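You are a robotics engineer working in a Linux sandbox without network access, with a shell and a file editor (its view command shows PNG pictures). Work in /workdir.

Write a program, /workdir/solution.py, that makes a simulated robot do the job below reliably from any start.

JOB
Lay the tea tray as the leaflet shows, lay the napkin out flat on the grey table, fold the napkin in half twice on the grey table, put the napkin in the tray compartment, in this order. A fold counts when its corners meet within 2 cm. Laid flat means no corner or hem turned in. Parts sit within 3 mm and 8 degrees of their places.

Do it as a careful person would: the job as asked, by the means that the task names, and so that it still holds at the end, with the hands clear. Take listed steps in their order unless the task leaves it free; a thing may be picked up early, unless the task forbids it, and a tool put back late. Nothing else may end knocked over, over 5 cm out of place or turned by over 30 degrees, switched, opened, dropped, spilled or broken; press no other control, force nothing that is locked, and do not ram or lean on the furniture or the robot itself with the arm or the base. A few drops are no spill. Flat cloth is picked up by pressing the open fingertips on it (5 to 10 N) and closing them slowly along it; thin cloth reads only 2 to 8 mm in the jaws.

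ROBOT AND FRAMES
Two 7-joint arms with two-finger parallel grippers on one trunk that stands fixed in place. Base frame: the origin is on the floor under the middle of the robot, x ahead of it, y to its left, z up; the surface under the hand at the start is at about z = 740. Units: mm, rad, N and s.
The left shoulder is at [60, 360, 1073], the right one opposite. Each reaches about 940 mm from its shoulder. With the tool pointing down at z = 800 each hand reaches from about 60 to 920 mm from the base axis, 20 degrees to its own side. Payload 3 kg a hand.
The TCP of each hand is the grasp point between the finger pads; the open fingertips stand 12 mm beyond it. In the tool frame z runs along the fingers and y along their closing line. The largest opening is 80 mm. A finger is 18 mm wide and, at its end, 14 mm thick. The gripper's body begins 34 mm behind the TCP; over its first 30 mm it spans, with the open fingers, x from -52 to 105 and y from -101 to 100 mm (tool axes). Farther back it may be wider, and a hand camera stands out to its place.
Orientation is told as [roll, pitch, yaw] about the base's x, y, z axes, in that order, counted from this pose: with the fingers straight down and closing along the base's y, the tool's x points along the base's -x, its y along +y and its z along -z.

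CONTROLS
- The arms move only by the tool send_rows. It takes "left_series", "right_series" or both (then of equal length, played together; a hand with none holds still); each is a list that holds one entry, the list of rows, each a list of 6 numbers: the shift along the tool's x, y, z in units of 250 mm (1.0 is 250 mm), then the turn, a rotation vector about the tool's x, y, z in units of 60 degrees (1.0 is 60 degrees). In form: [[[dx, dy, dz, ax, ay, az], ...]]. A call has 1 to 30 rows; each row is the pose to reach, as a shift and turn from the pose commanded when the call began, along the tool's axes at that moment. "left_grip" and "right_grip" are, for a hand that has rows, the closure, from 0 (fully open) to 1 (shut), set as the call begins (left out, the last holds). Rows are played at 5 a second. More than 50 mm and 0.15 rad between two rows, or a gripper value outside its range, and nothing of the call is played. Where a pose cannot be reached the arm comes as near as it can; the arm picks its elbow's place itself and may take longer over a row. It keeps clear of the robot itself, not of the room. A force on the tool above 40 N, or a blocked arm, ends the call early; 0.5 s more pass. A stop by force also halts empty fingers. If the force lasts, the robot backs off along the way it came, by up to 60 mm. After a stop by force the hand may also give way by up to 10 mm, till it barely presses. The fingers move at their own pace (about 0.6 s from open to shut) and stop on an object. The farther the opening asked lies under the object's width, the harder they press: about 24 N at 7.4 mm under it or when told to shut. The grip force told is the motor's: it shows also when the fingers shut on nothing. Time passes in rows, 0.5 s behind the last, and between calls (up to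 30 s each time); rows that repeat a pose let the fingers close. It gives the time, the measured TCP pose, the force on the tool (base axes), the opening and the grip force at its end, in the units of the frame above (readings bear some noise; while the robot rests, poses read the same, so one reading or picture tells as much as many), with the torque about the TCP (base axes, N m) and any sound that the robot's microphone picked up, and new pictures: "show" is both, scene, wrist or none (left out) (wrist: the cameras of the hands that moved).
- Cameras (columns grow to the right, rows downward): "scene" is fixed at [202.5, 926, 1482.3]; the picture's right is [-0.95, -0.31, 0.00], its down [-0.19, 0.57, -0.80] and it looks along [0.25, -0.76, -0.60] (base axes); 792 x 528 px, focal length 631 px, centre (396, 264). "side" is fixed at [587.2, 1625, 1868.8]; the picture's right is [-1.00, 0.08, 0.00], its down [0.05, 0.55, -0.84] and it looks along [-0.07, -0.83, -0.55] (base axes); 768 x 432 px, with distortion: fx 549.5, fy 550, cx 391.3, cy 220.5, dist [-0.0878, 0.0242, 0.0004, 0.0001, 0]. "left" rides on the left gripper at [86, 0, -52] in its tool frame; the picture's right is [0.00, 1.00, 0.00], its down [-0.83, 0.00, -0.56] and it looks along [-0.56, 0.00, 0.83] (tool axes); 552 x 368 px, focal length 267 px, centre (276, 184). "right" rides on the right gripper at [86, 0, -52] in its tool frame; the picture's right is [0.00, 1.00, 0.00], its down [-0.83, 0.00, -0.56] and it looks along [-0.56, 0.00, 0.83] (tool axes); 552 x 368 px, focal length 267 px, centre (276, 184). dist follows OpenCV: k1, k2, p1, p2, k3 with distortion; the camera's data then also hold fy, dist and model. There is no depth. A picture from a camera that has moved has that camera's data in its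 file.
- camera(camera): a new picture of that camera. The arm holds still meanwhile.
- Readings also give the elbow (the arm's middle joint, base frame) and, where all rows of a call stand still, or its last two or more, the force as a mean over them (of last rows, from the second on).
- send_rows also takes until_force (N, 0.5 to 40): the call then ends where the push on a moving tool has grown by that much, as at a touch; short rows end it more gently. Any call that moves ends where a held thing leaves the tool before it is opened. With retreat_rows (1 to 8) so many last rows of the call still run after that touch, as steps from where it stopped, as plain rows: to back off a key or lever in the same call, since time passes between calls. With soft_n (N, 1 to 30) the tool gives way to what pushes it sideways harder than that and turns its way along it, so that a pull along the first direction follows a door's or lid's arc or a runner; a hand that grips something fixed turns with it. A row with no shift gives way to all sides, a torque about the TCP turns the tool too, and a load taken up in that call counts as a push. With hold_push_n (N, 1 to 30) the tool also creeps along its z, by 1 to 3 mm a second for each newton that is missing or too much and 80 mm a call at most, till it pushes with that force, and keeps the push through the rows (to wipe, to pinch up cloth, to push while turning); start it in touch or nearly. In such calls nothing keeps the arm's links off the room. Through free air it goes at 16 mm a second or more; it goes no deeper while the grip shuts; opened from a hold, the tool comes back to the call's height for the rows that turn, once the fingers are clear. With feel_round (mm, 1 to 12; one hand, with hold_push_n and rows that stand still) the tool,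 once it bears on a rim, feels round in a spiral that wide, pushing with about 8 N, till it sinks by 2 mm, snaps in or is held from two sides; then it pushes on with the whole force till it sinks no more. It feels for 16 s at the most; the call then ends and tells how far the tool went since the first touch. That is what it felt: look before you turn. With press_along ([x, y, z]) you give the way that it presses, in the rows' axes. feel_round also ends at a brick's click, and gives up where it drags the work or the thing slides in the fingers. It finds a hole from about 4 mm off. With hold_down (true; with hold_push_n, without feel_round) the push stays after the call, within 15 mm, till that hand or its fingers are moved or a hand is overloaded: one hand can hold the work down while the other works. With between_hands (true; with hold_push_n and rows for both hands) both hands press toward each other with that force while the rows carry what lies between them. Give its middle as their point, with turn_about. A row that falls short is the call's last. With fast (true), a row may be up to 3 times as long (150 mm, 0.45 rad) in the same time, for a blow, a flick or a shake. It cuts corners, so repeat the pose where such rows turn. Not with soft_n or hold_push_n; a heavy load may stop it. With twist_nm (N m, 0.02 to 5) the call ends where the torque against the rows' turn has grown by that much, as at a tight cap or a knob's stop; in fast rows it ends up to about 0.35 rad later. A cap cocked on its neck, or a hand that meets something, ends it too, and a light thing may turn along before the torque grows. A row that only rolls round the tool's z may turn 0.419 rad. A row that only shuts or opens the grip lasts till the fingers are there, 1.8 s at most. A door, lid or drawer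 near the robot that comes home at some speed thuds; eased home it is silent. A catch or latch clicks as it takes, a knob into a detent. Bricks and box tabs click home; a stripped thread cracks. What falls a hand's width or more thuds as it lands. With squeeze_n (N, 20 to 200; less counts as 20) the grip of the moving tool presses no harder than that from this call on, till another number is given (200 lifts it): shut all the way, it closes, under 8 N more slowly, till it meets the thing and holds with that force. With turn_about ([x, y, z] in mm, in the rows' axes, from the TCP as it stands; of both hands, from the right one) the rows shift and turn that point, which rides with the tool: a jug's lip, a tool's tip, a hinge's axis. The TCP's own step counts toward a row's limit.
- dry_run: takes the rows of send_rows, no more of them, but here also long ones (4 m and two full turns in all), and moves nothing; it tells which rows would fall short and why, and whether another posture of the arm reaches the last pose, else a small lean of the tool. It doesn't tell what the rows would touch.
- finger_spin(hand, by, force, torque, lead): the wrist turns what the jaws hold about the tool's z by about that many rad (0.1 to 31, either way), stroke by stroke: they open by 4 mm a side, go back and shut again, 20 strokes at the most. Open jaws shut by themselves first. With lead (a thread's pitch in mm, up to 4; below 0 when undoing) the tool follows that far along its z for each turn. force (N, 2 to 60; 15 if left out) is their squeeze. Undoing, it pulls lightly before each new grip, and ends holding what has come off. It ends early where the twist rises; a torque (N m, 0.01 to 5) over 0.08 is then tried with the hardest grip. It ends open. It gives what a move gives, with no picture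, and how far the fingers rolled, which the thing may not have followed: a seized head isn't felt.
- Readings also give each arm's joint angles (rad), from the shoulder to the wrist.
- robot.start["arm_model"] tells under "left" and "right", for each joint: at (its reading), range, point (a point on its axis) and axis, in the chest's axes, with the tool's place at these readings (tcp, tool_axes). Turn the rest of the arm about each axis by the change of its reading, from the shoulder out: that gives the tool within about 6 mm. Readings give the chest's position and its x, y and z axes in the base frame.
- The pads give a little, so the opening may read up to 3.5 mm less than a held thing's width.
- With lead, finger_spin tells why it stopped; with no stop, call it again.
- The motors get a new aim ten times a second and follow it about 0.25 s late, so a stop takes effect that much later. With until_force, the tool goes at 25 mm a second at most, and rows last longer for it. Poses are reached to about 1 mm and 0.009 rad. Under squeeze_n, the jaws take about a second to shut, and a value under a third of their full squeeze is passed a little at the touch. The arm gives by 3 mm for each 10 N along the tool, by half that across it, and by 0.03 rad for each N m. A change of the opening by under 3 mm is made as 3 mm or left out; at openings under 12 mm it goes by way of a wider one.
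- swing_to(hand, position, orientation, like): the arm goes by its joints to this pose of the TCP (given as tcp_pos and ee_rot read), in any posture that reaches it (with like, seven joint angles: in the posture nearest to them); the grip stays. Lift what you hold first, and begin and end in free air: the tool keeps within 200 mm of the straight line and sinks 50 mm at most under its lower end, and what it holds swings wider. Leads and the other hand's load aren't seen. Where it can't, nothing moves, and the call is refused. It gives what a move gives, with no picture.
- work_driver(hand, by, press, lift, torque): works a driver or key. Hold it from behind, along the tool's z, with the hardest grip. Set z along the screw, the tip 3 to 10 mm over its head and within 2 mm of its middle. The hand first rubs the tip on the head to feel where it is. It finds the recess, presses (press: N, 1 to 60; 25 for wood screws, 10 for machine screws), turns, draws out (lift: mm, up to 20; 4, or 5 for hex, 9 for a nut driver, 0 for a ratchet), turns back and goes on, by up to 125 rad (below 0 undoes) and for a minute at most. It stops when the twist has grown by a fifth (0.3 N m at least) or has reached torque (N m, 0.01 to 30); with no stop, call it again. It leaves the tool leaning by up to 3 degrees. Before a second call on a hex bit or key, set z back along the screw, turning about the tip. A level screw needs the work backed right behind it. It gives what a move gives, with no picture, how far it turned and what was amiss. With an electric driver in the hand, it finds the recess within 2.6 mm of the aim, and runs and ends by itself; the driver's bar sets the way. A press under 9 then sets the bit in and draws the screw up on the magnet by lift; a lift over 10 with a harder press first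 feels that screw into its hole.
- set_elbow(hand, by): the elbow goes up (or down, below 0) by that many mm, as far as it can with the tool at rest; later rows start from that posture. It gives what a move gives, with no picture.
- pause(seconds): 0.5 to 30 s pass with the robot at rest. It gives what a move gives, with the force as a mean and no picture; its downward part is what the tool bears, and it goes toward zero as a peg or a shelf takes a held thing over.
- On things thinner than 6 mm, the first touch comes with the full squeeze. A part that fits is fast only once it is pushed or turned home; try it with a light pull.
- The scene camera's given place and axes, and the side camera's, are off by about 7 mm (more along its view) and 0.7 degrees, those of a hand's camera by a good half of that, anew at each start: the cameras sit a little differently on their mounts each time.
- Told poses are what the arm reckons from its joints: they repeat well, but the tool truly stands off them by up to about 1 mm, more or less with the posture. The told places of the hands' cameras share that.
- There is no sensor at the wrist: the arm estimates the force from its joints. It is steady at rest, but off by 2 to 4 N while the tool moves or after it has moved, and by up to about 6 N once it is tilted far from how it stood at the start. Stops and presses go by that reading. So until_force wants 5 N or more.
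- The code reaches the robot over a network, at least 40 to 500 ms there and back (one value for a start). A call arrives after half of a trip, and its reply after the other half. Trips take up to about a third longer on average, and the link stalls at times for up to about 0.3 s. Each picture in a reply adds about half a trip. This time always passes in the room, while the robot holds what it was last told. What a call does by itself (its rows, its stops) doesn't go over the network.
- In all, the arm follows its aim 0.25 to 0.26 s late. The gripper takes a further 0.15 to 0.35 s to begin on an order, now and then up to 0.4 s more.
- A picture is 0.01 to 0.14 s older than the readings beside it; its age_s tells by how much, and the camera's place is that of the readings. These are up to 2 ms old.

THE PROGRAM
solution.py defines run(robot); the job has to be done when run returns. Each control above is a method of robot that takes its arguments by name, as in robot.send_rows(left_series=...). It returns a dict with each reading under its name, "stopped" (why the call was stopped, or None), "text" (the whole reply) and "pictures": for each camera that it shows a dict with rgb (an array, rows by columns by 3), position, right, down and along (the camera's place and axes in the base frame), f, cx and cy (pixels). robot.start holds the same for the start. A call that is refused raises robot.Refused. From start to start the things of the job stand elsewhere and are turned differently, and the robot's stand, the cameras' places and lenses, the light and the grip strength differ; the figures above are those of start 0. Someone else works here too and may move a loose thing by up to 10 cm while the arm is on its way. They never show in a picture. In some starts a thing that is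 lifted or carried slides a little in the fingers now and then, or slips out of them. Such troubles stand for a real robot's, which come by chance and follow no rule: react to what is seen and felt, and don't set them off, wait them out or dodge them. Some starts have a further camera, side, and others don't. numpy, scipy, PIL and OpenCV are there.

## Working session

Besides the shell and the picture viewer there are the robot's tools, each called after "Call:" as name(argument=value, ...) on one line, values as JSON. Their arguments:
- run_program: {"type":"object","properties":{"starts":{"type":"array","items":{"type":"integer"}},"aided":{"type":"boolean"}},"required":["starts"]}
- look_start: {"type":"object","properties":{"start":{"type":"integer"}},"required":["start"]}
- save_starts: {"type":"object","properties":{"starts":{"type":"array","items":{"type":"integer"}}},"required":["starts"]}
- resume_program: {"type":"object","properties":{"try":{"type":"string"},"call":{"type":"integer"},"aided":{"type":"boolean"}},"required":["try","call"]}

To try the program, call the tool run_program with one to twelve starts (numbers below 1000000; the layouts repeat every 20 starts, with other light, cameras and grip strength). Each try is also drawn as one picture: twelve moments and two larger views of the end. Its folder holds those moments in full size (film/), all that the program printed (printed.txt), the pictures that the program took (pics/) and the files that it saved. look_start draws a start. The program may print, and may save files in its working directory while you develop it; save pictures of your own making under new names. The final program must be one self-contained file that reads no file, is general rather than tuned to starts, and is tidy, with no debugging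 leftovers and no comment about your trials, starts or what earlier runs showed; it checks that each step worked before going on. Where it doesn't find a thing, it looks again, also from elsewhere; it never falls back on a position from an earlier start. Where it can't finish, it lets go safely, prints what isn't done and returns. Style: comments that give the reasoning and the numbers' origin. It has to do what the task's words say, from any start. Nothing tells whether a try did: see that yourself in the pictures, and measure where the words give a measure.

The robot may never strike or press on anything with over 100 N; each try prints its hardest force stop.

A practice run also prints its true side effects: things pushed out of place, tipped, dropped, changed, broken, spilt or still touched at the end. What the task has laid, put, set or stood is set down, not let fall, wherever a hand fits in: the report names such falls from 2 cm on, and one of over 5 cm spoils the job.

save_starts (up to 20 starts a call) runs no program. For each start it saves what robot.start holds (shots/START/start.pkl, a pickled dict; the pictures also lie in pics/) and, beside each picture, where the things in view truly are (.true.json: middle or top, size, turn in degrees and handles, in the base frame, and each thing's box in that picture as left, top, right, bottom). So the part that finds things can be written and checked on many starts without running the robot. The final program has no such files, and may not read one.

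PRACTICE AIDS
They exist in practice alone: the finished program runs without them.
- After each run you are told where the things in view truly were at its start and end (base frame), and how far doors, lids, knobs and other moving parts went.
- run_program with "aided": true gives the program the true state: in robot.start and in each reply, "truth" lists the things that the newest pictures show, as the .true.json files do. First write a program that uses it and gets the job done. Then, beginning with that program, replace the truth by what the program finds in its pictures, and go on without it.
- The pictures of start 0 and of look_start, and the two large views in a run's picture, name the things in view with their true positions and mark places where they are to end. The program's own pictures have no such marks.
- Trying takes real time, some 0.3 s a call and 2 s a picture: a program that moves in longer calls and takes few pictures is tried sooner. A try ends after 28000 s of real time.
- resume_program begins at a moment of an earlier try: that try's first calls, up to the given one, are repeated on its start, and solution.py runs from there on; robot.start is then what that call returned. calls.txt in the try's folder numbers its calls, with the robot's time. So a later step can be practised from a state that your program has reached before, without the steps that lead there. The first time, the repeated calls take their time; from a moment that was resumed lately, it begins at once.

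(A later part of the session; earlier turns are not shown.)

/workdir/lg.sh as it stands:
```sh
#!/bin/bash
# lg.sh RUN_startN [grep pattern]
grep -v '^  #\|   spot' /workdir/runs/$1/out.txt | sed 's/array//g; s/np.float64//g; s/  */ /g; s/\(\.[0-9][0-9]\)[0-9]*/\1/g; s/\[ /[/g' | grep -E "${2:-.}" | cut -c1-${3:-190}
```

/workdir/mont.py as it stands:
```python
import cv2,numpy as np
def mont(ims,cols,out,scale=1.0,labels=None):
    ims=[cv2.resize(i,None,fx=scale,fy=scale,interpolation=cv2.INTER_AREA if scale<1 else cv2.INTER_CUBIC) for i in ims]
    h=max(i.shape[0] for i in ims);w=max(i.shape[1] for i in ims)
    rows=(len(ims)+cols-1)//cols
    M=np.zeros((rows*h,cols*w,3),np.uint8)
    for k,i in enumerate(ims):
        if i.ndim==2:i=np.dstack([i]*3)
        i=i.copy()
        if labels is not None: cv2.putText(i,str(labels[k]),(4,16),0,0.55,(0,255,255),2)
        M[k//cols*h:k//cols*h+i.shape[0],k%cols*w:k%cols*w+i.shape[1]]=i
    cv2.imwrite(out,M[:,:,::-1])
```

```bash
cd /workdir; cat src/core.py src/cloth_eye.py src/xl.py
```

```text
import itertools
from collections import Counter, namedtuple

import cv2
import numpy as np
from scipy import ndimage
from scipy.optimize import least_squares
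from scipy.spatial import cKDTree
from scipy.spatial.transform import Rotation

# ---------------------------------------------------------------- geometry

LEFT, RIGHT = HANDS = ("left", "right")
OTHER = {LEFT: RIGHT, RIGHT: LEFT}
SIDE = {LEFT: 1.0, RIGHT: -1.0}
UP = np.array([0.0, 0.0, 1.0])
FINGERS_DOWN = np.diag([-1.0, 1.0, -1.0])  # tool axes at roll = pitch = yaw = 0
TABLE = 740.0  # height of the table top, as told
Pose = namedtuple("Pose", "p R")


class Failed(Exception):
    """A step that cannot be completed; the text says why."""


def vec(*values):
    return np.array(values, float)


def norm(v):
    return np.linalg.norm(v, axis=-1)


def unit(v):
    return v / np.maximum(norm(v), 1e-9)[..., None]


def wrap(angle):
    return (angle + np.pi) % (2 * np.pi) - np.pi


def heading(angle):
    return np.stack([np.cos(angle), np.sin(angle)], -1)


def bearing(v):
    return np.arctan2(v[..., 1], v[..., 0])


def across(v):
    """The level vector v turned a quarter turn to its left."""
    return np.stack([-v[..., 1], v[..., 0]], -1)


def at(xy, z):
    xy = np.asarray(xy, float)[..., :2]
    return np.concatenate([xy, np.broadcast_to(z, xy.shape[:-1])[..., None]], -1)


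def turn(rotation_vector):
    return Rotation.from_rotvec(rotation_vector).as_matrix()


def tipped(lean):
    """Rotation that tips the vertical toward `lean`, by the length of `lean` in rad."""
    return turn([-lean[1], lean[0], 0.0])


def lean_of(axis):
    return unit(axis[:2]) * np.arccos(np.clip(axis[2], -1, 1))


def attitude(yaw, lean=(0.0, 0.0)):
    """Tool axes: fingers down, turned by `yaw`, then the wrist tipped toward `lean`."""
    return tipped(lean) @ turn(yaw * UP) @ FINGERS_DOWN


def shifted(pose, by):
    return Pose(pose.p + by, pose.R)


def drawn_back(pose, by):
    return shifted(pose, -by * pose.R[:, 2])


# ---------------------------------------------------------------- arms

SHOULDER = {hand: vec(60, 360 * SIDE[hand], 1073) for hand in HANDS}
# From arm_model: the wrist lies 207 mm behind the TCP, and the last joint turns
# 2.86 rad either way from a middle that is 0.785 rad inward of the arm's bearing.
WRIST_BACK, YAW_SPAN, YAW_MIDDLE = 207.0, 2.86, 0.785
TIP = 12.0  # fingertips beyond the TCP


def yaw_and_lean(hand, pose):
    """Inverse of attitude(), with the yaw unwrapped into the last joint's range.

    Also gives how far that yaw is from the middle of the range.
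    """
    lean = lean_of(-pose.R[:, 2])
    yaw = bearing((tipped(lean).T @ pose.R @ FINGERS_DOWN)[:, 0])
    wrist = pose.p - WRIST_BACK * pose.R[:, 2]
    middle = bearing(wrist - SHOULDER[hand]) - SIDE[hand] * YAW_MIDDLE
    return middle + wrap(yaw - middle), lean, abs(wrap(yaw - middle))


def wrist_of(hand, pose):
    """Where the forearm ends, and how steeply it runs down to there with the elbow up.

    From arm_model: the upper arm is 327 mm long, the forearm 393 mm, and it ends 88 mm off the tool's axis.
    """
    z, out = pose.R[:, 2], drawn_back(pose, WRIST_BACK).p - SHOULDER[hand]
    radial = unit(at(out, 0))
    wrist = out - 88 * unit(radial - (radial @ z) * z)
    span = np.clip(norm(wrist), 100, 719)
    return SHOULDER[hand] + wrist, np.arccos((span ** 2 + 393 ** 2 - 327 ** 2) / (2 * 393 * span)) - np.arcsin(unit(wrist)[2])


def comfort(hand, pose):
    """How far within the arm's reach a pose is: below 0 it is out of reach, from 1 on easy.

    The elbow's range lets the wrist be 213 to 719 mm from the shoulder. The wrist
    bends back by 0.58 rad from the forearm's end, which is itself bent by 0.21 rad.
    """
    (wrist, slope), z = wrist_of(hand, pose), pose.R[:, 2]
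    out = wrist - SHOULDER[hand]
    bend = np.arctan2(-z[2], unit(at(out, 0)) @ z) - slope - 0.21
    return min((norm(out) - 225) / 60, (700 - norm(out)) / 60, (bend + 0.45) / 0.3,
               (YAW_SPAN - 0.2 - yaw_and_lean(hand, pose)[2]) / 0.6, 1)


def between(hand, a, b, shares):
    """Poses part of the way from a to b, turning the way round that the last joint allows."""
    (yaw_a, lean_a, _), (yaw_b, lean_b, _) = yaw_and_lean(hand, a), yaw_and_lean(hand, b)
    return [Pose(a.p + s * (b.p - a.p), attitude(yaw_a + s * (yaw_b - yaw_a), lean_a + s * (lean_b - lean_a)))
            for s in shares]


def rows_needed(hand, a, b, step):
    (yaw_a, lean_a, _), (yaw_b, lean_b, _) = yaw_and_lean(hand, a), yaw_and_lean(hand, b)
    angle = np.hypot(abs(yaw_b - yaw_a) + 0.4 * norm(lean_b - lean_a), norm(lean_b - lean_a))
    return int(max(norm(b.p - a.p) / step, angle / 0.14)) + 1  # a row may turn 0.15 rad


class Arms:
    """Moves the two hands through poses given in the base frame."""

    def __init__(self, robot):
        self.robot = robot
        self.reading = robot.start

    def pose(self, hand):
        R = Rotation.from_euler("xyz", self.reading[hand + "_ee_rot"]).as_matrix() @ FINGERS_DOWN
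        return Pose(vec(*self.reading[hand + "_tcp_pos"]), R)

    def width(self, hand):
        return self.reading[hand + "_width"]

    def force(self, hand):
        return vec(*self.reading.get(hand + "_mean force", self.reading[hand + "_force"]))

    def series(self, paths):
        arguments = {}
        for hand, path in paths.items():
            now = self.pose(hand)
            arguments[hand + "_series"] = [[
                [*(now.R.T @ (pose.p - now.p) / 250),
                 *(Rotation.from_matrix(now.R.T @ pose.R).as_rotvec() / (np.pi / 3))] for pose in path]]
        return arguments

    def play(self, paths, opening=None, **options):
        """One call of send_rows. True if it was neither stopped nor fell short."""
        arguments = self.series(paths)
        if opening is not None:
            arguments.update({hand + "_grip": float(np.clip(1 - opening / 80, 0, 1)) for hand in paths})
        self.reading = self.robot.send_rows(**arguments, **options)
        return self.reading["stopped"] is None and not any("out of reach" in key for key in self.reading)

    def trace(self, goals, step):
        """Rows through each hand's waypoints; the hands pass their waypoints together."""
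        goals = {hand: [goal] if isinstance(goal, Pose) else list(goal) for hand, goal in goals.items()}
        paths = {hand: [self.pose(hand)] for hand in goals}
        for leg in zip(*goals.values()):
            count = max(rows_needed(hand, paths[hand][-1], goal, step) for hand, goal in zip(goals, leg))
            for hand, goal in zip(goals, leg):
                paths[hand] += between(hand, paths[hand][-1], goal, np.arange(1, count + 1) / count)
        return {hand: path[1:] for hand, path in paths.items()}

    def move(self, goals, step=47.0, opening=None, **options):
        """Straight moves of `step` mm a row (50 allowed), in calls of 30 rows."""
        paths = self.trace(goals, step)
        for start in range(0, len(next(iter(paths.values()))), 30):
            if not self.play({hand: path[start:start + 30] for hand, path in paths.items()}, opening, **options):
                return False
        return True

    def shift(self, hands, by, **options):
        return self.move({hand: shifted(self.pose(hand), by) for hand in hands}, **options)

    def rest(self, hands, rows, **options):
        return self.play({hand: [self.pose(hand)] * rows for hand in hands}, **options)

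    def swing(self, hand, goal):
        """By the joints to `goal`, in the posture nearest to the plain one with the elbow up."""
        azimuth, yaw = bearing(goal.p - SHOULDER[hand]), yaw_and_lean(hand, goal)[0]
        try:
            self.reading = self.robot.swing_to(
                hand=hand, position=goal.p.tolist(),
                like=[-SIDE[hand] * azimuth, 0.3, 0.0, 2.0, 0.0, 0.8, SIDE[hand] * (yaw - azimuth)],
                orientation=Rotation.from_matrix(goal.R @ FINGERS_DOWN).as_euler("xyz").tolist())
        except self.robot.Refused:
            return False
        return self.reading["stopped"] is None


# ---------------------------------------------------------------- seeing the napkin

NAPKIN, PITCH = 315.0, 52.5  # length of its sides, and the distance between its pale stripes
Flaw = namedtuple("Flaw", "hem width spot outward")
DIAGONALS = vec([1, 1], [-1, 1], [-1, -1], [1, -1])  # far left, near left, near right, far right
Corner = namedtuple("Corner", "tip inward sure")


def line_through(points):
    """A point and the direction of the best line through these points, and how far they stray from it."""
    middle = points.mean(0)
    _, spread, axes = np.linalg.svd(points - middle, full_matrices=False)
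    return middle, axes[0] * np.sign(axes[0] @ (points[-1] - points[0])), spread[1] / np.sqrt(len(points))


class Sheet:
    """The napkin as it lies, from views on either side of it."""

    def __init__(self, views, middle):
        self.chart = chart = Chart(middle, vec(330, 380), 1.0)
        yellow = [chart.lay(view, view.colour("yellow"), TABLE + 1) for view in views]
        # What stands up shows at a different place in each view, so only what all of them show is under the cloth.
        mask = grown(grown(mean_seen(np.where(np.isnan(yellow), np.nan, np.greater(yellow, 0.5))) > 0.9, 7), -7)
        contours = cv2.findContours(mask.astype(np.uint8), cv2.RETR_EXTERNAL, cv2.CHAIN_APPROX_NONE)[0]
        if max(map(cv2.contourArea, contours), default=0) < 0.05 * NAPKIN ** 2:  # a heap covers a quarter
            raise Failed("the napkin is not to be seen")
        contour = max(contours, key=cv2.contourArea)
        self.mask = cv2.drawContours(np.zeros(mask.shape, np.uint8), [contour], 0, 1, -1) > 0
        ring = ndimage.gaussian_filter1d(contour[:, 0, ::-1] * chart.cell + chart.origin, 1.5, axis=0, mode="wrap")
        walked = np.cumsum(norm(ring - np.roll(ring, 1, 0)))
        self.outline = np.column_stack([np.interp(np.arange(1, walked[-1]), walked, column) for column in ring.T])  # anticlockwise, 1 mm apart
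        self.spread = self.mask.sum() * (chart.cell / NAPKIN) ** 2
        self.middle = chart.points[self.mask].mean(0)
        self.views = views
        self.plain = [np.nanpercentile(chart.lay(view, view.saturation, TABLE + 1)[self.mask], 60) for view in views]
        self.depth = ndimage.distance_transform_edt(self.mask)
        self.handles = self.find_handles()
        self.tips = vec(*(corner.tip for corner in self.handles))
        self.skew = norm(self.tips[0] - self.tips[2]) - norm(self.tips[1] - self.tips[3])

    def paleness(self, points, outward):
        """0 on plain yellow, 0.5 on a stripe and 1 on the table, in the two views taken farthest `outward`."""
        points = at(points, TABLE + 1)
        order = sorted(zip(self.views, self.plain), key=lambda pair: (
            pair[0].shows(points).mean() > 0.9, pair[0].camera.p[:2] @ outward), reverse=True)
        return np.array([np.clip(1 - sample(view.saturation, view.project(points)) / plain, 0, 1) for view, plain in order[:2]])

    def corner_at(self, index):
        """The corner that the outline makes here, and how sure it is that this is one of the napkin's own.

        Those are square and plain, and along their hems the first stripe comes after a whole pitch.
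        """
        tip = self.outline[index]
        ahead, back = (line_through(self.outline.take(index + way * np.arange(3, 18), 0, mode="wrap"))[1] for way in (1, -1))
        angle = (bearing(back) - bearing(ahead)) % (2 * np.pi)
        inward, striped, plain = heading(bearing(ahead) + angle / 2), [], []
        for way in (1, -1):
            start, along, stray = line_through(self.outline.take(index + way * np.arange(8, 48), 0, mode="wrap"))
            within, start = way * across(along), start + along * ((tip - start) @ along)
            hem = self.paleness(start + np.arange(9, 60)[:, None, None] * along + vec(9, 11, 13)[:, None] * within, -within).mean(-1).min(0)
            striped.append(np.clip((hem[36:].max() - hem[:29].max()) / 0.3, -1, 1) * np.clip(2.5 - stray, 0, 1))
            cell = self.paleness(start + box(range(9, 30, 2), range(9, 20, 2)) @ vec(along, within), -along - within)
            plain.append(np.clip(1.5 - cell.max(1).min() / 0.25, 0, 1))
        sure = np.max(np.multiply(striped, plain) * np.minimum(1 + np.flip(striped), 1)) * np.clip((2.35 - angle) / 0.45, 0, 1)
        return Corner(tip, inward, max(sure, 0.6 * np.clip((1.45 - angle) / 0.3, 0, 1)))

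    def corners(self):
        """Where the outline turns most sharply, anticlockwise."""
        ahead, back = (bearing(np.roll(self.outline, -14 * way, 0) - self.outline) for way in (1, -1))
        angles = (back - ahead) % (2 * np.pi)
        sharpest = angles == ndimage.minimum_filter1d(angles, 25, mode="wrap")
        return [self.corner_at(index) for index in np.flatnonzero(sharpest & (angles < 2.95))]

    def find_handles(self):
        """Four corners to spread it by, in the order of DIAGONALS: those that span most, by preference its own."""
        corners = self.corners()
        tips, _, sure = map(np.array, zip(*corners))
        fours = np.array(list(itertools.combinations(range(len(corners)), 4)))
        a, b, c, d = tips[fours.T]
        four = fours[np.argmax(np.sum(across(c - a) * (d - b), 1) * np.prod(1 + 0.6 * sure[fours], 1))]
        four = max((np.roll(four, k) for k in range(4)), key=lambda order: np.sum(tips[order] * DIAGONALS))
        return [corners[k] for k in four]

    def foothold(self, point, depth=12):
        """The nearest spot that is at least `depth` within the outline."""
        spots = self.chart.points[self.depth > depth]
        return spots[norm(spots - point).argmin()]

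    def mirror_line(self, side, spare):
        """Points along the fold that halves the side after corner `side`, leaving that corner's half `spare` longer."""
        a, b, c, d = np.roll(self.tips, -side, 0)
        breadth, length = a + d - b - c, c + d - a - b
        line = unit(norm(length) * length - norm(breadth) * across(breadth))
        return self.tips.mean(0) - spare * across(line) + np.arange(-200, 200)[:, None] * line

    def flaws(self):
        """Places on the outline where cloth is missing: between the hem and its first stripe, or from the width."""
        depths = np.arange(-40, 400)
        for a, b, c, d in (np.roll(self.tips, -side, 0) for side in range(4)):
            steps = np.arange(4, max(norm(b - a) - 3, 5), 3)
            shares = steps[:, None] / norm(b - a)
            ways = unit((1 - shares) * (d - a) + shares * (c - b))
            strip = (a + shares * (b - a))[:, None] + depths[:, None] * ways[:, None]
            cloth = self.chart.read(self.mask, strip) > 0.5
            pale = ndimage.uniform_filter(self.paleness(strip[:, :180], -ways.mean(0)).mean(0), (7, 3), mode="nearest")
            edges = np.minimum(cloth.argmax(1), 110)
            hems = PITCH - 15 - vec(*(profile[edge + 15:edge + 64].argmax() for profile, edge in zip(pale, edges)))
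            hems -= np.clip(np.percentile(hems, 30), -3, 3)  # the pattern is 2.5 mm off the napkin's middle
            widths = (NAPKIN - len(depths) + edges + cloth[:, ::-1].argmax(1)) * (np.minimum(steps, steps[::-1]) > 30)
            yield from (Flaw(hem, width, points[edge], -way)
                        for hem, width, points, edge, way in zip(hems, widths, strip, edges, ways) if hem > 7 or width > 9)

import os,re,glob,json
START=int(os.getcwd().split('start')[-1]) if 'start' in os.getcwd() else 0
def setup(robot,parts=True):
    room=Room(robot)
    for f in sorted(glob.glob('/workdir/runs/*_start%d/out.txt'%START)):
        for l in open(f):
            if l.startswith('MOUNT'): room.mount[l.split()[1]]=vec(*re.search(r'\[(.*?)\]',l).group(1).split())/[1,1,1,57,57,57]
    if len(room.mount)<2: room.mount={}; room.survey()
    else:
        for h in HANDS: dbg('MOUNT',h,room.mount[h]*[1,1,1,57,57,57])
    T=json.load(open('/workdir/truth.json'))[str(START%20)]
    P=lambda n,dy=0:Pose(at(T[n].get('centre',T[n].get('top')),740),turn(np.radians(T[n]['yaw']+dy)*UP))
    room.table=P('grey table',-90); room.tray=P('tea tray'); room.leaflet=P('leaflet',90)
    if 'white parts board' in T: room.board=P('white parts board',90)
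    if parts:
        for p in SEATS:
            if _NAMES[p.name] in T: room.parts[p]=shifted(P(_NAMES[p.name]),8*UP)
    room.napkin=vec(T['napkin']['centre']); c=Cloth(room)
    c.place,m=c.choose_place(); dbg('MID',c.place,m)
    return room,c
NS=[0]
def see(c,tag=''):
    SPY.tag='top%d %s'%(NS[0],tag); s=c.look(); SPY.tag=''; NS[0]+=1
    dbg('SEE',NS[0]-1,tag,'call',SPY.n,'spread',s.spread,[(k.tip.round().astype(int).tolist(),round(float(k.sure),2)) for k in s.handles]); s.true=SPY.nap()[:,:2]
    return s
def pic(room,h,tag,k=None):
    SPY.tag=tag; room.robot.camera(camera=h); SPY.tag=''
    dbg('PIC',tag,'call',SPY.n,room.pose(h).p,'w',room.width(h),SPY.truth['napkin']['own_corners'][k] if k is not None else '')
def home(room):
    for h in HANDS: room.swing(h,LOOKOUT[h])
def variant():
    if 'm_start' in os.getcwd(): return 0
    k=int(open('/workdir/v/variant').read()); open('/workdir/v/variant','w').write(str(k+1)); dbg('VARIANT',k); return k
def corners_rel(lead):
    c=np.array(SPY.truth['napkin']['own_corners']); d=c[:,:2]-c[:,:2].mean(0)
    dbg('REL back',(-d@lead).round().astype(int).tolist(),'side',(d@across(lead)).round().astype(int).tolist(),'z',c[:,2].astype(int).tolist(),'max %.0f'%norm(c[:,None]-c).max(),'top',SPY.truth['napkin']['top_z'])
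def fold1(c,s):
    spine,lead=c.fold(s,1,4,(13,13),44,15); s=see(c,'fold1'); return s
def fold2(c,s):
    spine,lead=c.fold(s,2,4,(20,13),64,18); s=see(c,'fold2'); corners_rel(lead); return s,spine,lead
def stow(c,s,spine,lead):
    room=c.room; c.stow(s,spine,lead); c.go({RIGHT:eye_pose(apply(room.tray,COMPARTMENT),300)},80); pic(room,RIGHT,'stowed')
    t=SPY.truth['napkin']; tx=room.tray.R[:2,0]; corners_rel(tx*np.sign(tx@(vec(*t['centre'])-np.mean(t['own_corners'],0))[:2]))
```

```bash
cd /workdir; cat src/room.py src/dev.py x.sh build.sh src/job.py
```

```text
# ---------------------------------------------------------------- the room


def eye_pose(target, distance, yaw=0.0, tilt=0.0):
    """The tool's pose at which its camera looks at `target`, `tilt` ahead of straight down."""
    R = attitude(yaw, (CAMERA_PITCH - tilt) * heading(yaw))
    return Pose(target - distance * (R @ CAMERA.R)[:, 2] - R @ CAMERA.p, R)


# Between them these two views cover the table's front half. A hand with nothing to do waits here.
LOOKOUT = {LEFT: eye_pose(vec(510, 420, TABLE), 440), RIGHT: eye_pose(vec(510, -290, TABLE), 440)}
HANDS_APART = 230.0  # two half widths of a hand, and some air


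def hand_boxes(opening):
    """Fingers, palm, camera and wrist as boxes: least and greatest x, half width in y, and z of the front face."""
    finger = opening / 2
    return vec([-9, 9, finger + 14.5, TIP], [-11, 11, finger + 21, -6], [-11, 11, finger + 27, -14], [-20, 20, 101, -34],
               [-32, 32, 102, -42], [-52, 0, 18, -43], [0, 115, 20, -46], [-55, 55, 55, -100])


def clearance(pose, opening, points, radii=0.0, enough=50):
    """The least distance from the hand to these points or balls, up to `enough`; below zero they are in its way."""
    near = norm(points - drawn_back(pose, 130).p) - radii < 180 + enough
    x, y, z = local(pose, points[near]).T
    x_low, x_high, half, front = hand_boxes(opening).T[..., None]
    back = np.where(front > -100, -115, -280)
    beyond = np.stack([np.maximum(x_low - x, x - x_high), abs(y) - half, np.maximum(z - front, back - z)], -1)
    distances = norm(np.maximum(beyond, 0)) + np.minimum(beyond.max(-1), 0)
    return np.min(distances - np.broadcast_to(radii, near.shape)[near], initial=enough)


def hand_corners(pose, opening):
    return apply(pose, np.vstack([box((low, high), (-half, half), [z]) for low, high, half, z in hand_boxes(opening)]))


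def arm_balls(hand, pose):
    """Centres and radii of balls that fill the arm from the hand up to the elbow. The forearm bulges inward."""
    (wrist, slope), top = wrist_of(hand, pose), drawn_back(pose, WRIST_BACK).p
    inward = SIDE[hand] * np.cross(pose.R[:, 2], unit(top - wrist))
    upward = np.sin(slope) * UP - np.cos(slope) * unit(at(wrist - SHOULDER[hand], 0))
    balls = [(drawn_back(pose, back).p, 52) for back in (110, 155, 200, 245)]
    balls += [(wrist + up * upward + aside * inward, radius) for up, aside, radius in
              ((0, 0, 56), (0, 75, 52), (70, 85, 42), (140, 80, 40), (210, 40, 58), (290, 0, 62), (393, 0, 100))]
    return map(np.array, zip(*balls))


def arm_gap(poses, opening):
    """The least distance between the two arms, with the hands at these poses."""
    balls = {hand: tuple(arm_balls(hand, poses[hand])) for hand in HANDS}
    (left, left_radii), (right, right_radii) = balls.values()
    gaps = [np.min(norm(left[:, None] - right) - left_radii[:, None] - right_radii)]
    shell = np.vstack([box(np.linspace(low, high, 4), np.linspace(-half, half, 7), (z, z - 40))
                       for low, high, half, z in hand_boxes(opening)])
    for hand in HANDS:
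        gaps.append(clearance(poses[OTHER[hand]], opening, apply(poses[hand], shell), enough=100))
        gaps.append(clearance(poses[OTHER[hand]], opening, *balls[hand], enough=100))
    return min(gaps)


def above(hand, point, height, yaw):
    """The pose that points at `point` from `height`, as nearly straight down as the arm's reach allows."""
    outward = unit((point - SHOULDER[hand])[:2])
    poses = [drawn_back(Pose(point, attitude(yaw, lean * outward)), height) for lean in np.linspace(-0.6, 0.6, 13)]
    return max(poses, key=lambda pose: min(comfort(hand, pose), 0.4) - 0.2 * norm(lean_of(-pose.R[:, 2])))


class Room(Arms):
    """Keeps track of where things are, and moves the hands clear of them."""

    def __init__(self, robot):
        super().__init__(robot)
        self.chart = Chart(vec(550, 0), vec(400, 850), 3.0)  # all that the arms reach
        self.mount, self.parts = {}, {}
        self.table = self.leaflet = self.board = self.tray = None
        self.napkin = np.zeros((0, 3))
        self.false_leads = []  # places where the part now wanted seemed to be, but from close by was not

    # ------------------------------------------------------------ looking

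    def look(self, hand):
        picture = self.robot.camera(camera=hand)["pictures"][hand]
        if hand not in self.mount:
            self.mount[hand] = rough_mount(picture)
        view = View(picture, self.mount[hand]).hide_fingers(self.width(hand))
        if self.leaflet:  # its pictures of the things must not pass for the things
            view.hide(self.leaflet_points())
        return view

    def look_round(self, hand, point, height, turns=(-0.8, 0.8)):
        """Pictures of a place from above it; turning the wrist takes the camera round it."""
        yaws = bearing(point - SHOULDER[hand]) - SIDE[hand] * 0.3 + vec(*turns)
        now = yaw_and_lean(hand, self.pose(hand))[0]
        views = []
        for yaw in yaws if abs(yaws[0] - now) < abs(yaws[-1] - now) else yaws[::-1]:
            self.go(hand, above(hand, point, height, yaw), opening=80)
            views.append(self.look(hand))
        return views

    def survey(self):
        """Finds the table and what is on it, and the hand cameras' true mounts."""
        views = []
        for poses in ({hand: eye_pose(vec(690, 50 + 230 * SIDE[hand], TABLE), 490, tilt=0.45) for hand in HANDS}, LOOKOUT):
            self.move({hand: [pose, pose] for hand, pose in poses.items()}, opening=80)
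            views += [self.look(hand) for hand in HANDS]
        chart, slopes = self.chart, self.chart.slopes(views, TABLE)
        self.table = chart.best_pose(lambda R: chart.outline(slopes, TABLE_HALF, R), range(-4, 5))
        self.find_tray(views)
        slopes *= self.bare_table(views)[..., None]

        def leaflet_foot(R):
            # Of all the lines on the leaflet, only its foot has plain table in front of it.
            rise, foot = chart.rising(slopes, R[:, 0]), vec(-LEAFLET_HALF[0], 0, 0)
            return (chart.around(rise, (grid((0, LEAFLET_HALF[1]), 3) + foot) @ R.T)
                    - chart.around(rise, (grid((6, LEAFLET_HALF[1]), 3) + foot - vec(16, 0, 0)) @ R.T))
        self.leaflet = chart.best_pose(leaflet_foot, range(-20, 21))
        self.find_board(views)
        for hand, name, model in ((LEFT, "board", board_edges), (RIGHT, "tray", tray_edges)):
            own = views[HANDS.index(hand)::2] + self.look_round(hand, getattr(self, name).p, 270, (-1.3, 0, 1.3))
            self.mount[hand], pose = fine_mount([view.picture for view in own], self.mount[hand], getattr(self, name), model)
            setattr(self, name, pose)
            self.go(hand, LOOKOUT[hand])
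            dbg("MOUNT", hand, self.mount[hand] * [1, 1, 1, 57, 57, 57], off(name, pose))
        dbg("ROOM", off("table", self.table), off("leaflet", self.leaflet))

    def on_table(self, points, margin=15):
        return outside(self.table, TABLE_HALF, points) < -margin

    def bare_table(self, views):
        """The chart's cells that are on the table and clear of the tray and the napkin."""
        return (self.on_table(self.chart.points) & (outside(self.tray, TRAY_HALF, self.chart.points) > 20)
                & ~grown(self.chart.share(views, "yellow", TABLE) > 0, 3))

    def find_tray(self, views):
        chart = self.chart
        wood = chart.share(views, "wood", TABLE + 16) * self.on_table(chart.points, 10)
        rough = chart.best_pose(lambda R: chart.around(wood, grid(TRAY_HALF, chart.cell) @ R.T), range(0, 180, 3))
        poses = [fit(views, nudged(rough, vec(0, 0, 0, 0, 0, way)), tray_edges, LEVEL, (12, 7, 4, 2)) for way in (0, np.pi)]
        # The outline is the same either way round; the rings tell which it is.
        self.tray = max(poses, key=lambda pose: sum(
            scan([view], pose, lambda *seen: tray_edges(*seen)[-4:], grid((9, 9), 1.5), 2.5)[0] for view in views))
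        if chart.read(wood, apply(self.tray, grid(TRAY_HALF, 10))).mean() < 0.35:
            raise Failed("the tea tray is not to be seen")

    def find_board(self, views):
        chart = self.chart
        allowed = self.bare_table(views) & (outside(self.leaflet, LEAFLET_HALF + vec(0, 60), chart.points) > 20)
        slopes = chart.slopes(views, TABLE + BOARD_TOP) * allowed[..., None]
        rough = chart.best_pose(lambda R: chart.outline(slopes, BOARD_HALF, R), range(-90, 90, 3))
        self.board = fit(views, rough, board_edges, LEVEL, (6, 3))

    def overview(self):
        """Looks from both lookouts, and searches anew for whatever is not where it was."""
        for hand in HANDS:
            self.go(hand, LOOKOUT[hand], opening=80)
        views = [self.look(hand) for hand in HANDS]
        self.tray = fit(views, self.tray, tray_edges, LEVEL, (5, 2))
        if agreement(views[1:], self.tray, tray_edges)[0] < 0.45:
            self.find_tray(views)
        self.find_napkin(views)
        self.find_parts(views)

    def find_napkin(self, views):
        """Points that the napkin may fill: those that every view shows yellow. Crumpled, it is about 60 mm high."""
        on_table = self.on_table(self.chart.points, 0)
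        self.napkin = np.vstack([
            at(self.chart.points[::3, ::3][grown(on_table & (self.chart.share(views, "yellow", z) > 0.9), -2)[::3, ::3]], z)
            for z in TABLE + vec(5, 25, 45, 60)])

    def worth_a_look(self, points):
        return np.all([self.on_table(points)] + [norm(points - place[:2]) > 35 for place in self.false_leads], 0)

    def find_parts(self, views):
        """Confirms the parts that are still in their places, then searches what is left of the pictures for the others."""
        lost = []
        for part in (TEAPOT, CUP, LID, SAUCER, INFUSER):  # the most distinct first
            pose = self.parts.get(part)
            near = [view for view in views if pose and view.shows(apply(pose, part.points)).mean() > 0.6]
            if pose and (self.is_seated(part) or not near or max(
                    likeness([view], fit([view], pose, part.edges, LEVEL, (4, 2)), part) for view in near) > 0.45):
                continue
            lost.append(part)
            self.parts.pop(part, None)
        for view, (part, pose) in itertools.product(views, self.parts.items()):
            part.hide(view, pose)
        for part in lost:
            score, pose = find_part(views, part, self.chart, self.worth_a_look(self.chart.points), self.ground)
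            dbg("FOUND", part.name, score, off(part, pose))
            if score > 0.45:
                self.parts[part] = pose
                for view in views:
                    part.hide(view, pose)

    # ------------------------------------------------------------ what is where

    def seat(self, part):
        """The part's place as the leaflet shows it. The teapot's handle (its x) points to the small ring."""
        support, offset = SEATS[part]
        return compose(self.tray if support is None else self.parts[support], Pose(offset, np.eye(3)))

    def is_seated(self, part):
        """The task allows 3 mm and 8 degrees; some of that is left for the error of seeing."""
        support = SEATS[part][0]
        if part not in self.parts or not (support is None or self.is_seated(support)):
            return False
        error = compose(inverse(self.seat(part)), self.parts[part])
        shift, twist = apply(error, part.middle) - part.middle, abs(bearing(error.R[:, 0])) * (part is TEAPOT)
        # A part that has caught on its seat's rim tilts by 4 degrees or more.
        return norm(shift[:2]) < 2.6 and abs(shift[2]) < 2.6 and tilt_of(error) < np.radians(3) and twist < np.radians(5)

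    def ground(self, points):
        return (TABLE + BOARD_TOP * (outside(self.board, BOARD_HALF, points) < 0)
                + TRAY_FLOOR * (outside(self.tray, TRAY_HALF, points) < 0))

    def leaflet_points(self):
        face = grid(LEAFLET_HALF + vec(0, 15), 16)
        return apply(self.leaflet, at(face, np.minimum(1.55 * (face[:, 0] + LEAFLET_HALF[0]), LEAFLET_TOP)))  # it leans back 33 degrees

    def obstacles(self, but=None):
        """Points of everything that stands up from the table, and of the wall at its right end."""
        rims = [np.linspace(*ends, 70) for half in (TRAY_HALF, TRAY_HALF - TRAY_WALL) for _, _, ends in sides(half)]
        rims.append(grid((TRAY_HALF[0], TRAY_WALL / 2), 5) + vec(0, DIVIDER_Y, 0))
        wall = box(np.arange(-345, 345, 25), [-TABLE_HALF[1]], np.arange(0, 700, 25))
        return np.vstack([apply(self.tray, at(np.vstack(rims), TRAY_RIM)), apply(self.table, wall), self.leaflet_points(),
                          *([] if but == "napkin" else [self.napkin]),
                          *(apply(pose, part.points) for part, pose in self.parts.items() if part is not but)])

    # ------------------------------------------------------------ moving

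    def route(self, hand, goal, load):
        """Waypoints to `goal`: the straight line, or else the least rise and detour that keep clear and within reach.

        load: points of what the hand holds, in the tool frame.
        """
        start, obstacles, routes = self.pose(hand), self.obstacles(), []
        nearest = cKDTree(obstacles)

        def room_at(pose):
            room = min(clearance(pose, 80, obstacles), arm_gap({hand: pose, OTHER[hand]: self.pose(OTHER[hand])}, 80) / 2)
            if load is not None:
                room = min(room, nearest.query(apply(pose, load[::5]), distance_upper_bound=50)[0].min())
            return min(room / 15, 1 + 3 * comfort(hand, pose), 1)

        enough = min(room_at(start), room_at(goal)) - 0.1
        for rise, outward in itertools.product((None, 0, 40, 80, 130), (0, 70)):
            level = max(start.p[2], goal.p[2]) + (rise or 0)
            ends = [start, goal] if rise is None else [Pose(at(pose.p, level), pose.R) for pose in (start, goal)]
            middle = between(hand, *ends, [0.5])[0]
            points = [ends[0], shifted(middle, outward * unit(at(middle.p - SHOULDER[hand], 0))), ends[1], goal]
            room = min(room_at(pose) for a, b in zip([start] + points, points)
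                       for pose in between(hand, a, b, np.linspace(0, 1, rows_needed(hand, a, b, 25) + 1)[1:]))
            if room >= enough:
                return points
            routes.append((room, points))
        dbg("NO CLEAR ROUTE", enough, [r[0] for r in routes])
        return best_of(routes)

    def go(self, hand, goal, load=None, opening=None):
        """Through free air to `goal`."""
        def raised(pose):
            return Pose(at(pose.p, max(pose.p[2], TABLE + 150)), pose.R)  # above the lidded teapot

        # Straight lines wind the arm up little by little, till its elbow is at the wall or a joint at its
        # limit. So long ways with an empty hand go by the joints, and end in the plain posture.
        far = load is None and (norm((goal.p - self.pose(hand).p)[:2]) > 120 or norm(goal.p - self.pose(hand).p) > 170)
        for by_joints, outward in ((far, 0), (True, 0), (True, 120)):
            if by_joints:
                # Close under its shoulder the arm can jam at the ends of its wrist joints; outward it comes free.
                start = shifted(raised(self.pose(hand)), outward * unit(at(self.pose(hand).p - SHOULDER[hand], 0)))
                if norm(start.p - self.pose(hand).p) > 5:
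                    self.move({hand: start}, opening=opening)
                self.swing(hand, raised(goal))
            if rows_needed(hand, self.pose(hand), goal, 3) == 1 and (opening or 0) < self.width(hand) + 3:
                return
            if self.move({hand: self.route(hand, goal, load)}, step=47 if load is None else 35, opening=opening):
                return
            if "left the tool" in (self.reading["stopped"] or ""):
                raise Failed("it slipped out of the fingers")
        raise Failed(f"the {hand} hand does not get to its goal")

# ---- dev harness
import pickle as _pk, time as _tm, traceback as _tb
np.set_printoptions(suppress=True,precision=1,linewidth=220)
_out=open('out.txt','w')
def dbg(*a):
    _out.write(' '.join(('%.3g'%x if abs(x)<100 else '%.1f'%x) if isinstance(x,(float,np.floating)) else str(x) for x in a)+'\n'); _out.flush()
class Spy:
    def __init__(s,robot):
        s._r=robot; s.Refused=robot.Refused; s.log=[]; s.n=0; s.tag=''; s.truth={}
        s.start=robot.start
        if 'left_tcp_pos' not in s.start: s.start=robot.pause(seconds=0.5); s.n+=1
        s.state=s.start; s._t(s.start); s.t0=_tm.time(); s.tl=_tm.process_time()
    def _t(s,r):
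        for t in r.get('truth') or []: s.truth[t['name']]=t
    def __getattr__(s,name):
        f=getattr(s._r,name)
        def g(**k):
            cpu=_tm.process_time()-s.tl
            try: r=f(**k)
            except s.Refused as e:
                s.n+=1; dbg('  #%d'%s.n,name,'REFUSED',str(e)[:300]); s.tl=_tm.process_time(); raise
            s.n+=1; s._t(r)
            if 'clock' in r: s.state={a:b for a,b in r.items() if a not in('pictures','truth','text')}
            txt=''
            if 'clock' in r:
                for h in HANDS:
                    if h+'_series' in k or k.get('hand')==h or name=='pause':
                        txt+=' %s%s%s w%.1f F%s'%(h[0].upper(),np.round(r[h+'_tcp_pos'],1).tolist(),np.round(r[h+'_ee_rot'],2).tolist(),r[h+'_width'],r.get(h+'_mean force',r[h+'_force']))
                txt=txt.replace(', ',',')+' t%.1f'%r['clock']
            ex={a:b for a,b in k.items() if 'series' not in a and a not in('position','orientation')}
            bad={a:b for a,b in r.items() if 'reach' in a or 'short' in a or 'sound' in a or 'heard' in a or 'micro' in a}
            dbg('  #%d'%s.n,name,ex or '',txt,r['stopped'] or '',bad or '','rt%.0f'%(_tm.time()-s.t0),'cpu%.1f'%cpu if cpu>.5 else '')
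            for c,p in (r.get('pictures') or {}).items():
                s.log.append(('#%d %s'%(s.n,s.tag),{'pictures':{c:p},'state':s.state,'truth':r.get('truth')}))
            s.tl=_tm.process_time()
            return r
        return g
    def nap(s):
        t=s.truth['napkin']; c=np.array(t['own_corners'])
        dbg('NAP',c.astype(int).tolist(),t['lies_open'],t['top_z'],norm(c-np.roll(c,-1,0)),{k:v for k,v in t.items() if k not in('name','centre','corners','own_corners','lies_open','top_z','box')} or ''); return c
_run=run
def run(robot):
    global SPY
    SPY=Spy(robot)
    try: _run(SPY)
    except Exception:
        dbg(_tb.format_exc()); print(_tb.format_exc()[-80:])
    finally: _pk.dump(SPY.log,open('log.pkl','wb'))
_NAMES={'teapot':'clay teapot','infuser':'tea infuser','lid':'teapot lid','saucer':'cup saucer','cup':'tea cup','tray':'tea tray','board':'white parts board','table':'grey table','leaflet':'leaflet'}
def off(thing,pose):
    if pose is None: return 'none'
    n=thing if isinstance(thing,str) else thing.name; t=SPY.truth.get(_NAMES[n])
    c=pose.p if isinstance(thing,str) else apply(pose,thing.middle)
    y=np.degrees(bearing(pose.R[:,0])); tl=np.degrees(tilt_of(pose))
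    if not t: return '@%s y%.0f t%.0f'%(c,y,tl)
    e=c-vec(*t.get('centre',t.get('top')))
    return '@%s err%s'%(c.round().astype(int),e[:2] if isinstance(thing,str) else e)+(' y%.1f/%.0f'%(y,t['yaw']) if n in('teapot','tray','leaflet') else '')+('' if isinstance(thing,str) else ' t%.1f/%.0f'%(tl,t['tilt']))
#!/bin/bash
# usage: x.sh < experiment ; builds solution.py from all modules + helpers + experiment + harness
cd /workdir; cat src/xl.py - > /tmp/exp.py; ./build.sh /tmp/exp.py
echo 0 > /workdir/v/variant; chmod 666 /workdir/v/variant
#!/bin/bash
# build.sh [jobfile] : dev build with harness
cd /workdir; F=""; for m in core see things room parts cloth_eye cloth; do [ -f src/$m.py ] && F="$F src/$m.py"; done
cat $F ${1:-src/job.py} src/dev.py > solution.py && python3 -m py_compile solution.py && wc -l solution.py


def run(robot):
    room = Room(robot)
    try:
        room.survey()
        TeaSet(room).lay()
        room.overview()
    except Failed as failure:
        print("Not done:", failure)
```

```bash
cd /workdir; cat shown.py; python3 shown.py 4 0.68 044_14:shut,hang 044_18:shut,hang; ./lg.sh 044_start14 '' 220 | tail -45
```

```text
# shown.py COLS SCALE RUN_startN:call,call ...  -> v/a.jpg   (pictures by call number)
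import sys,pickle
from mont import *
ims=[];lab=[]
for a in sys.argv[3:]:
    run,calls=a.split(':'); L=pickle.load(open('/workdir/runs/'+run.replace('_','_start')+'/log.pkl','rb'))
    for c in calls.split(','):
        for n,r in L:
            k=int(n.split()[0][1:])
            if c[0].isalpha():
                if not n.split(' ',1)[1].startswith(c): continue
                c0=True
            else: c0=False
            if c0 or ('-' in c and int(c.split('-')[0])<=k<=int(c.split('-')[1])) or ('-' not in c and k==int(c)):
                cam,p=list(r['pictures'].items())[0];im=p['rgb']
                im=im[::-1,::-1] if cam in('left','right') else cv2.resize(im,(552,368),interpolation=cv2.INTER_AREA)
                ims.append(np.ascontiguousarray(im));lab.append(f'{run} {cam} {n}')
mont(ims,int(sys.argv[1]),'v/a.jpg',float(sys.argv[2]),lab)
NAP [[360, -14, 741], [396, 298, 741], [660, 336, 747], [670, 27, 741]] 0.81 760.0 [314.1 266.8 309.2 312.7] 
FLAWS [(-2, 37, 386, 263), (-1, 37, 385, 251), (-2, 37, 659, 304)] 303
STATE skew 74.6 astray 58.8
DO drag (1, 3) 71 ['left', 'right'] [([404.0, 284.0], [-8.0, -6.0]), ([656.0, 33.0], [25.0, -48.0])] None
SEE 6 dra(13) call 123 spread 1.02 [([703, 299], 1.0), ([393, 289], 1.0), ([374, -21], 1.0), ([691, -22], 1.0)]
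NAP [[372, -24, 741], [392, 291, 741], [704, 300, 743], [692, -23, 741]] 0.95 746.0 [315.6 312.1 323.2 320. ] 
FLAWS [] 0
STATE skew 28.4 astray 10.7
DO drag square 19.8 ['left', 'right'] [([407.0, 275.0], [-7.0, 7.0]), ([677.0, -8.0], [7.0, -7.0])] None
SEE 7 drasquare call 141 spread 1.06 [([707, 294], 1.0), ([389, 293], 1.0), ([375, -24], 1.0), ([699, -28], 1.0)]
NAP [[373, -26, 741], [389, 296, 741], [709, 294, 743], [698, -30, 741]] 0.98 745.0 [322.4 320. 324.2 325. ] 
FLAWS [] 0
STATE skew 13.2 astray 9.76
 nostance drag (1, 2) 4.89
DO drag square 13 ['left', 'right'] [([402.0, 279.0], [-4.0, 5.0]), ([685.0, -13.0], [4.0, -5.0])] None
SEE 8 drasquare call 159 spread 1.07 [([709, 290], 1.0), ([389, 296], 0.84), ([378, -25], 1.0), ([701, -34], 1.0)]
NAP [[375, -27, 741], [388, 298, 741], [710, 291, 743], [700, -34, 741]] 1 745.0 [325.3 322.1 325.2 325.1] 
FLAWS [] 0
STATE skew 3.45 astray 11.6
PIC shut call 170 [695.6 122.9 754.3] w 6.2 
PIC shut call 171 [388.7 134. 756.3] w 5.5 
NAP [[376, -7, 741], [391, 281, 741], [715, 272, 743], [702, -16, 741]] 0.9 763.0 [288.4 324.1 288.3 326.1] 
AIM [-0.85, 2.22] None [None, None] 376.0
PIC hang call 173 [386.4 131.5 914.5] w 1.8 
NAP [[378, 123, 748], [385, 126, 748], [707, 111, 749], [703, 110, 750]] 0.1 911.0 [7.6 322.4 4.2 325.3] 
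None 378.0
SEE 9 fold1 call 186 spread 0.54 [([712, 200], 0.88), ([384, 210], 1.0), ([380, 54], 1.0), ([707, 48], 1.0)]
NAP [[378, 51, 741], [386, 54, 741], [709, 48, 741], [704, 45, 742]] 0.51 753.0 [8.5 323.1 5.9 326.1] 
PIC shut call 196 [553.4 195.7 754.5] w 3.2 
PIC shut call 197 [550.5 66.2 756.4] w 8.3 
NAP [[408, 56, 742], [415, 57, 741], [689, 51, 741], [678, 47, 743]] 0.42 765.0 [7.1 274.1 11.9 270.2] 
AIM [-1.77, -2.09] None [None, None] 408.0
PIC hang call 199 [545.9 63.3 911.5] w 7.9 
NAP [[530, 60, 750], [527, 89, 741], [572, 74, 741], [557, 51, 760]] 0.06 920.0 [30.5 47.4 33.4 30.2] 
None 530.0
SEE 10 fold2 call 212 spread 0.28 [([614, 209], 0.41), ([458, 203], 0.55), ([460, 48], 0.52), ([613, 50], 1.0)]
NAP [[557, 47, 741], [611, 108, 741], [641, 77, 741], [615, 50, 741]] 0.28 769.0 [81.5 43.1 37.5 58.1] 
REL back [-48, 4, 35, 10] side [25, -38, -7, 20] z [741, 741, 741, 741] max 89 top 769.0
PIC gripped call 218 [551.9 -289.2 1089.1] w 79.8 
None
PIC hang call 220 [552. -289.3 1089. ] w 79.8 
NAP [[557, 47, 741], [611, 108, 741], [641, 77, 741], [615, 50, 741]] 0.28 769.0 [81.5 43.1 37.5 58.1] 
None 557.0
PIC stowed call 228 [467.7 -211.9 956.6] w 79.8 
REL back [-53, 28, 31, -6] side [-13, -26, 18, 21] z [741, 741, 741, 741] max 89 top 769.0
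```

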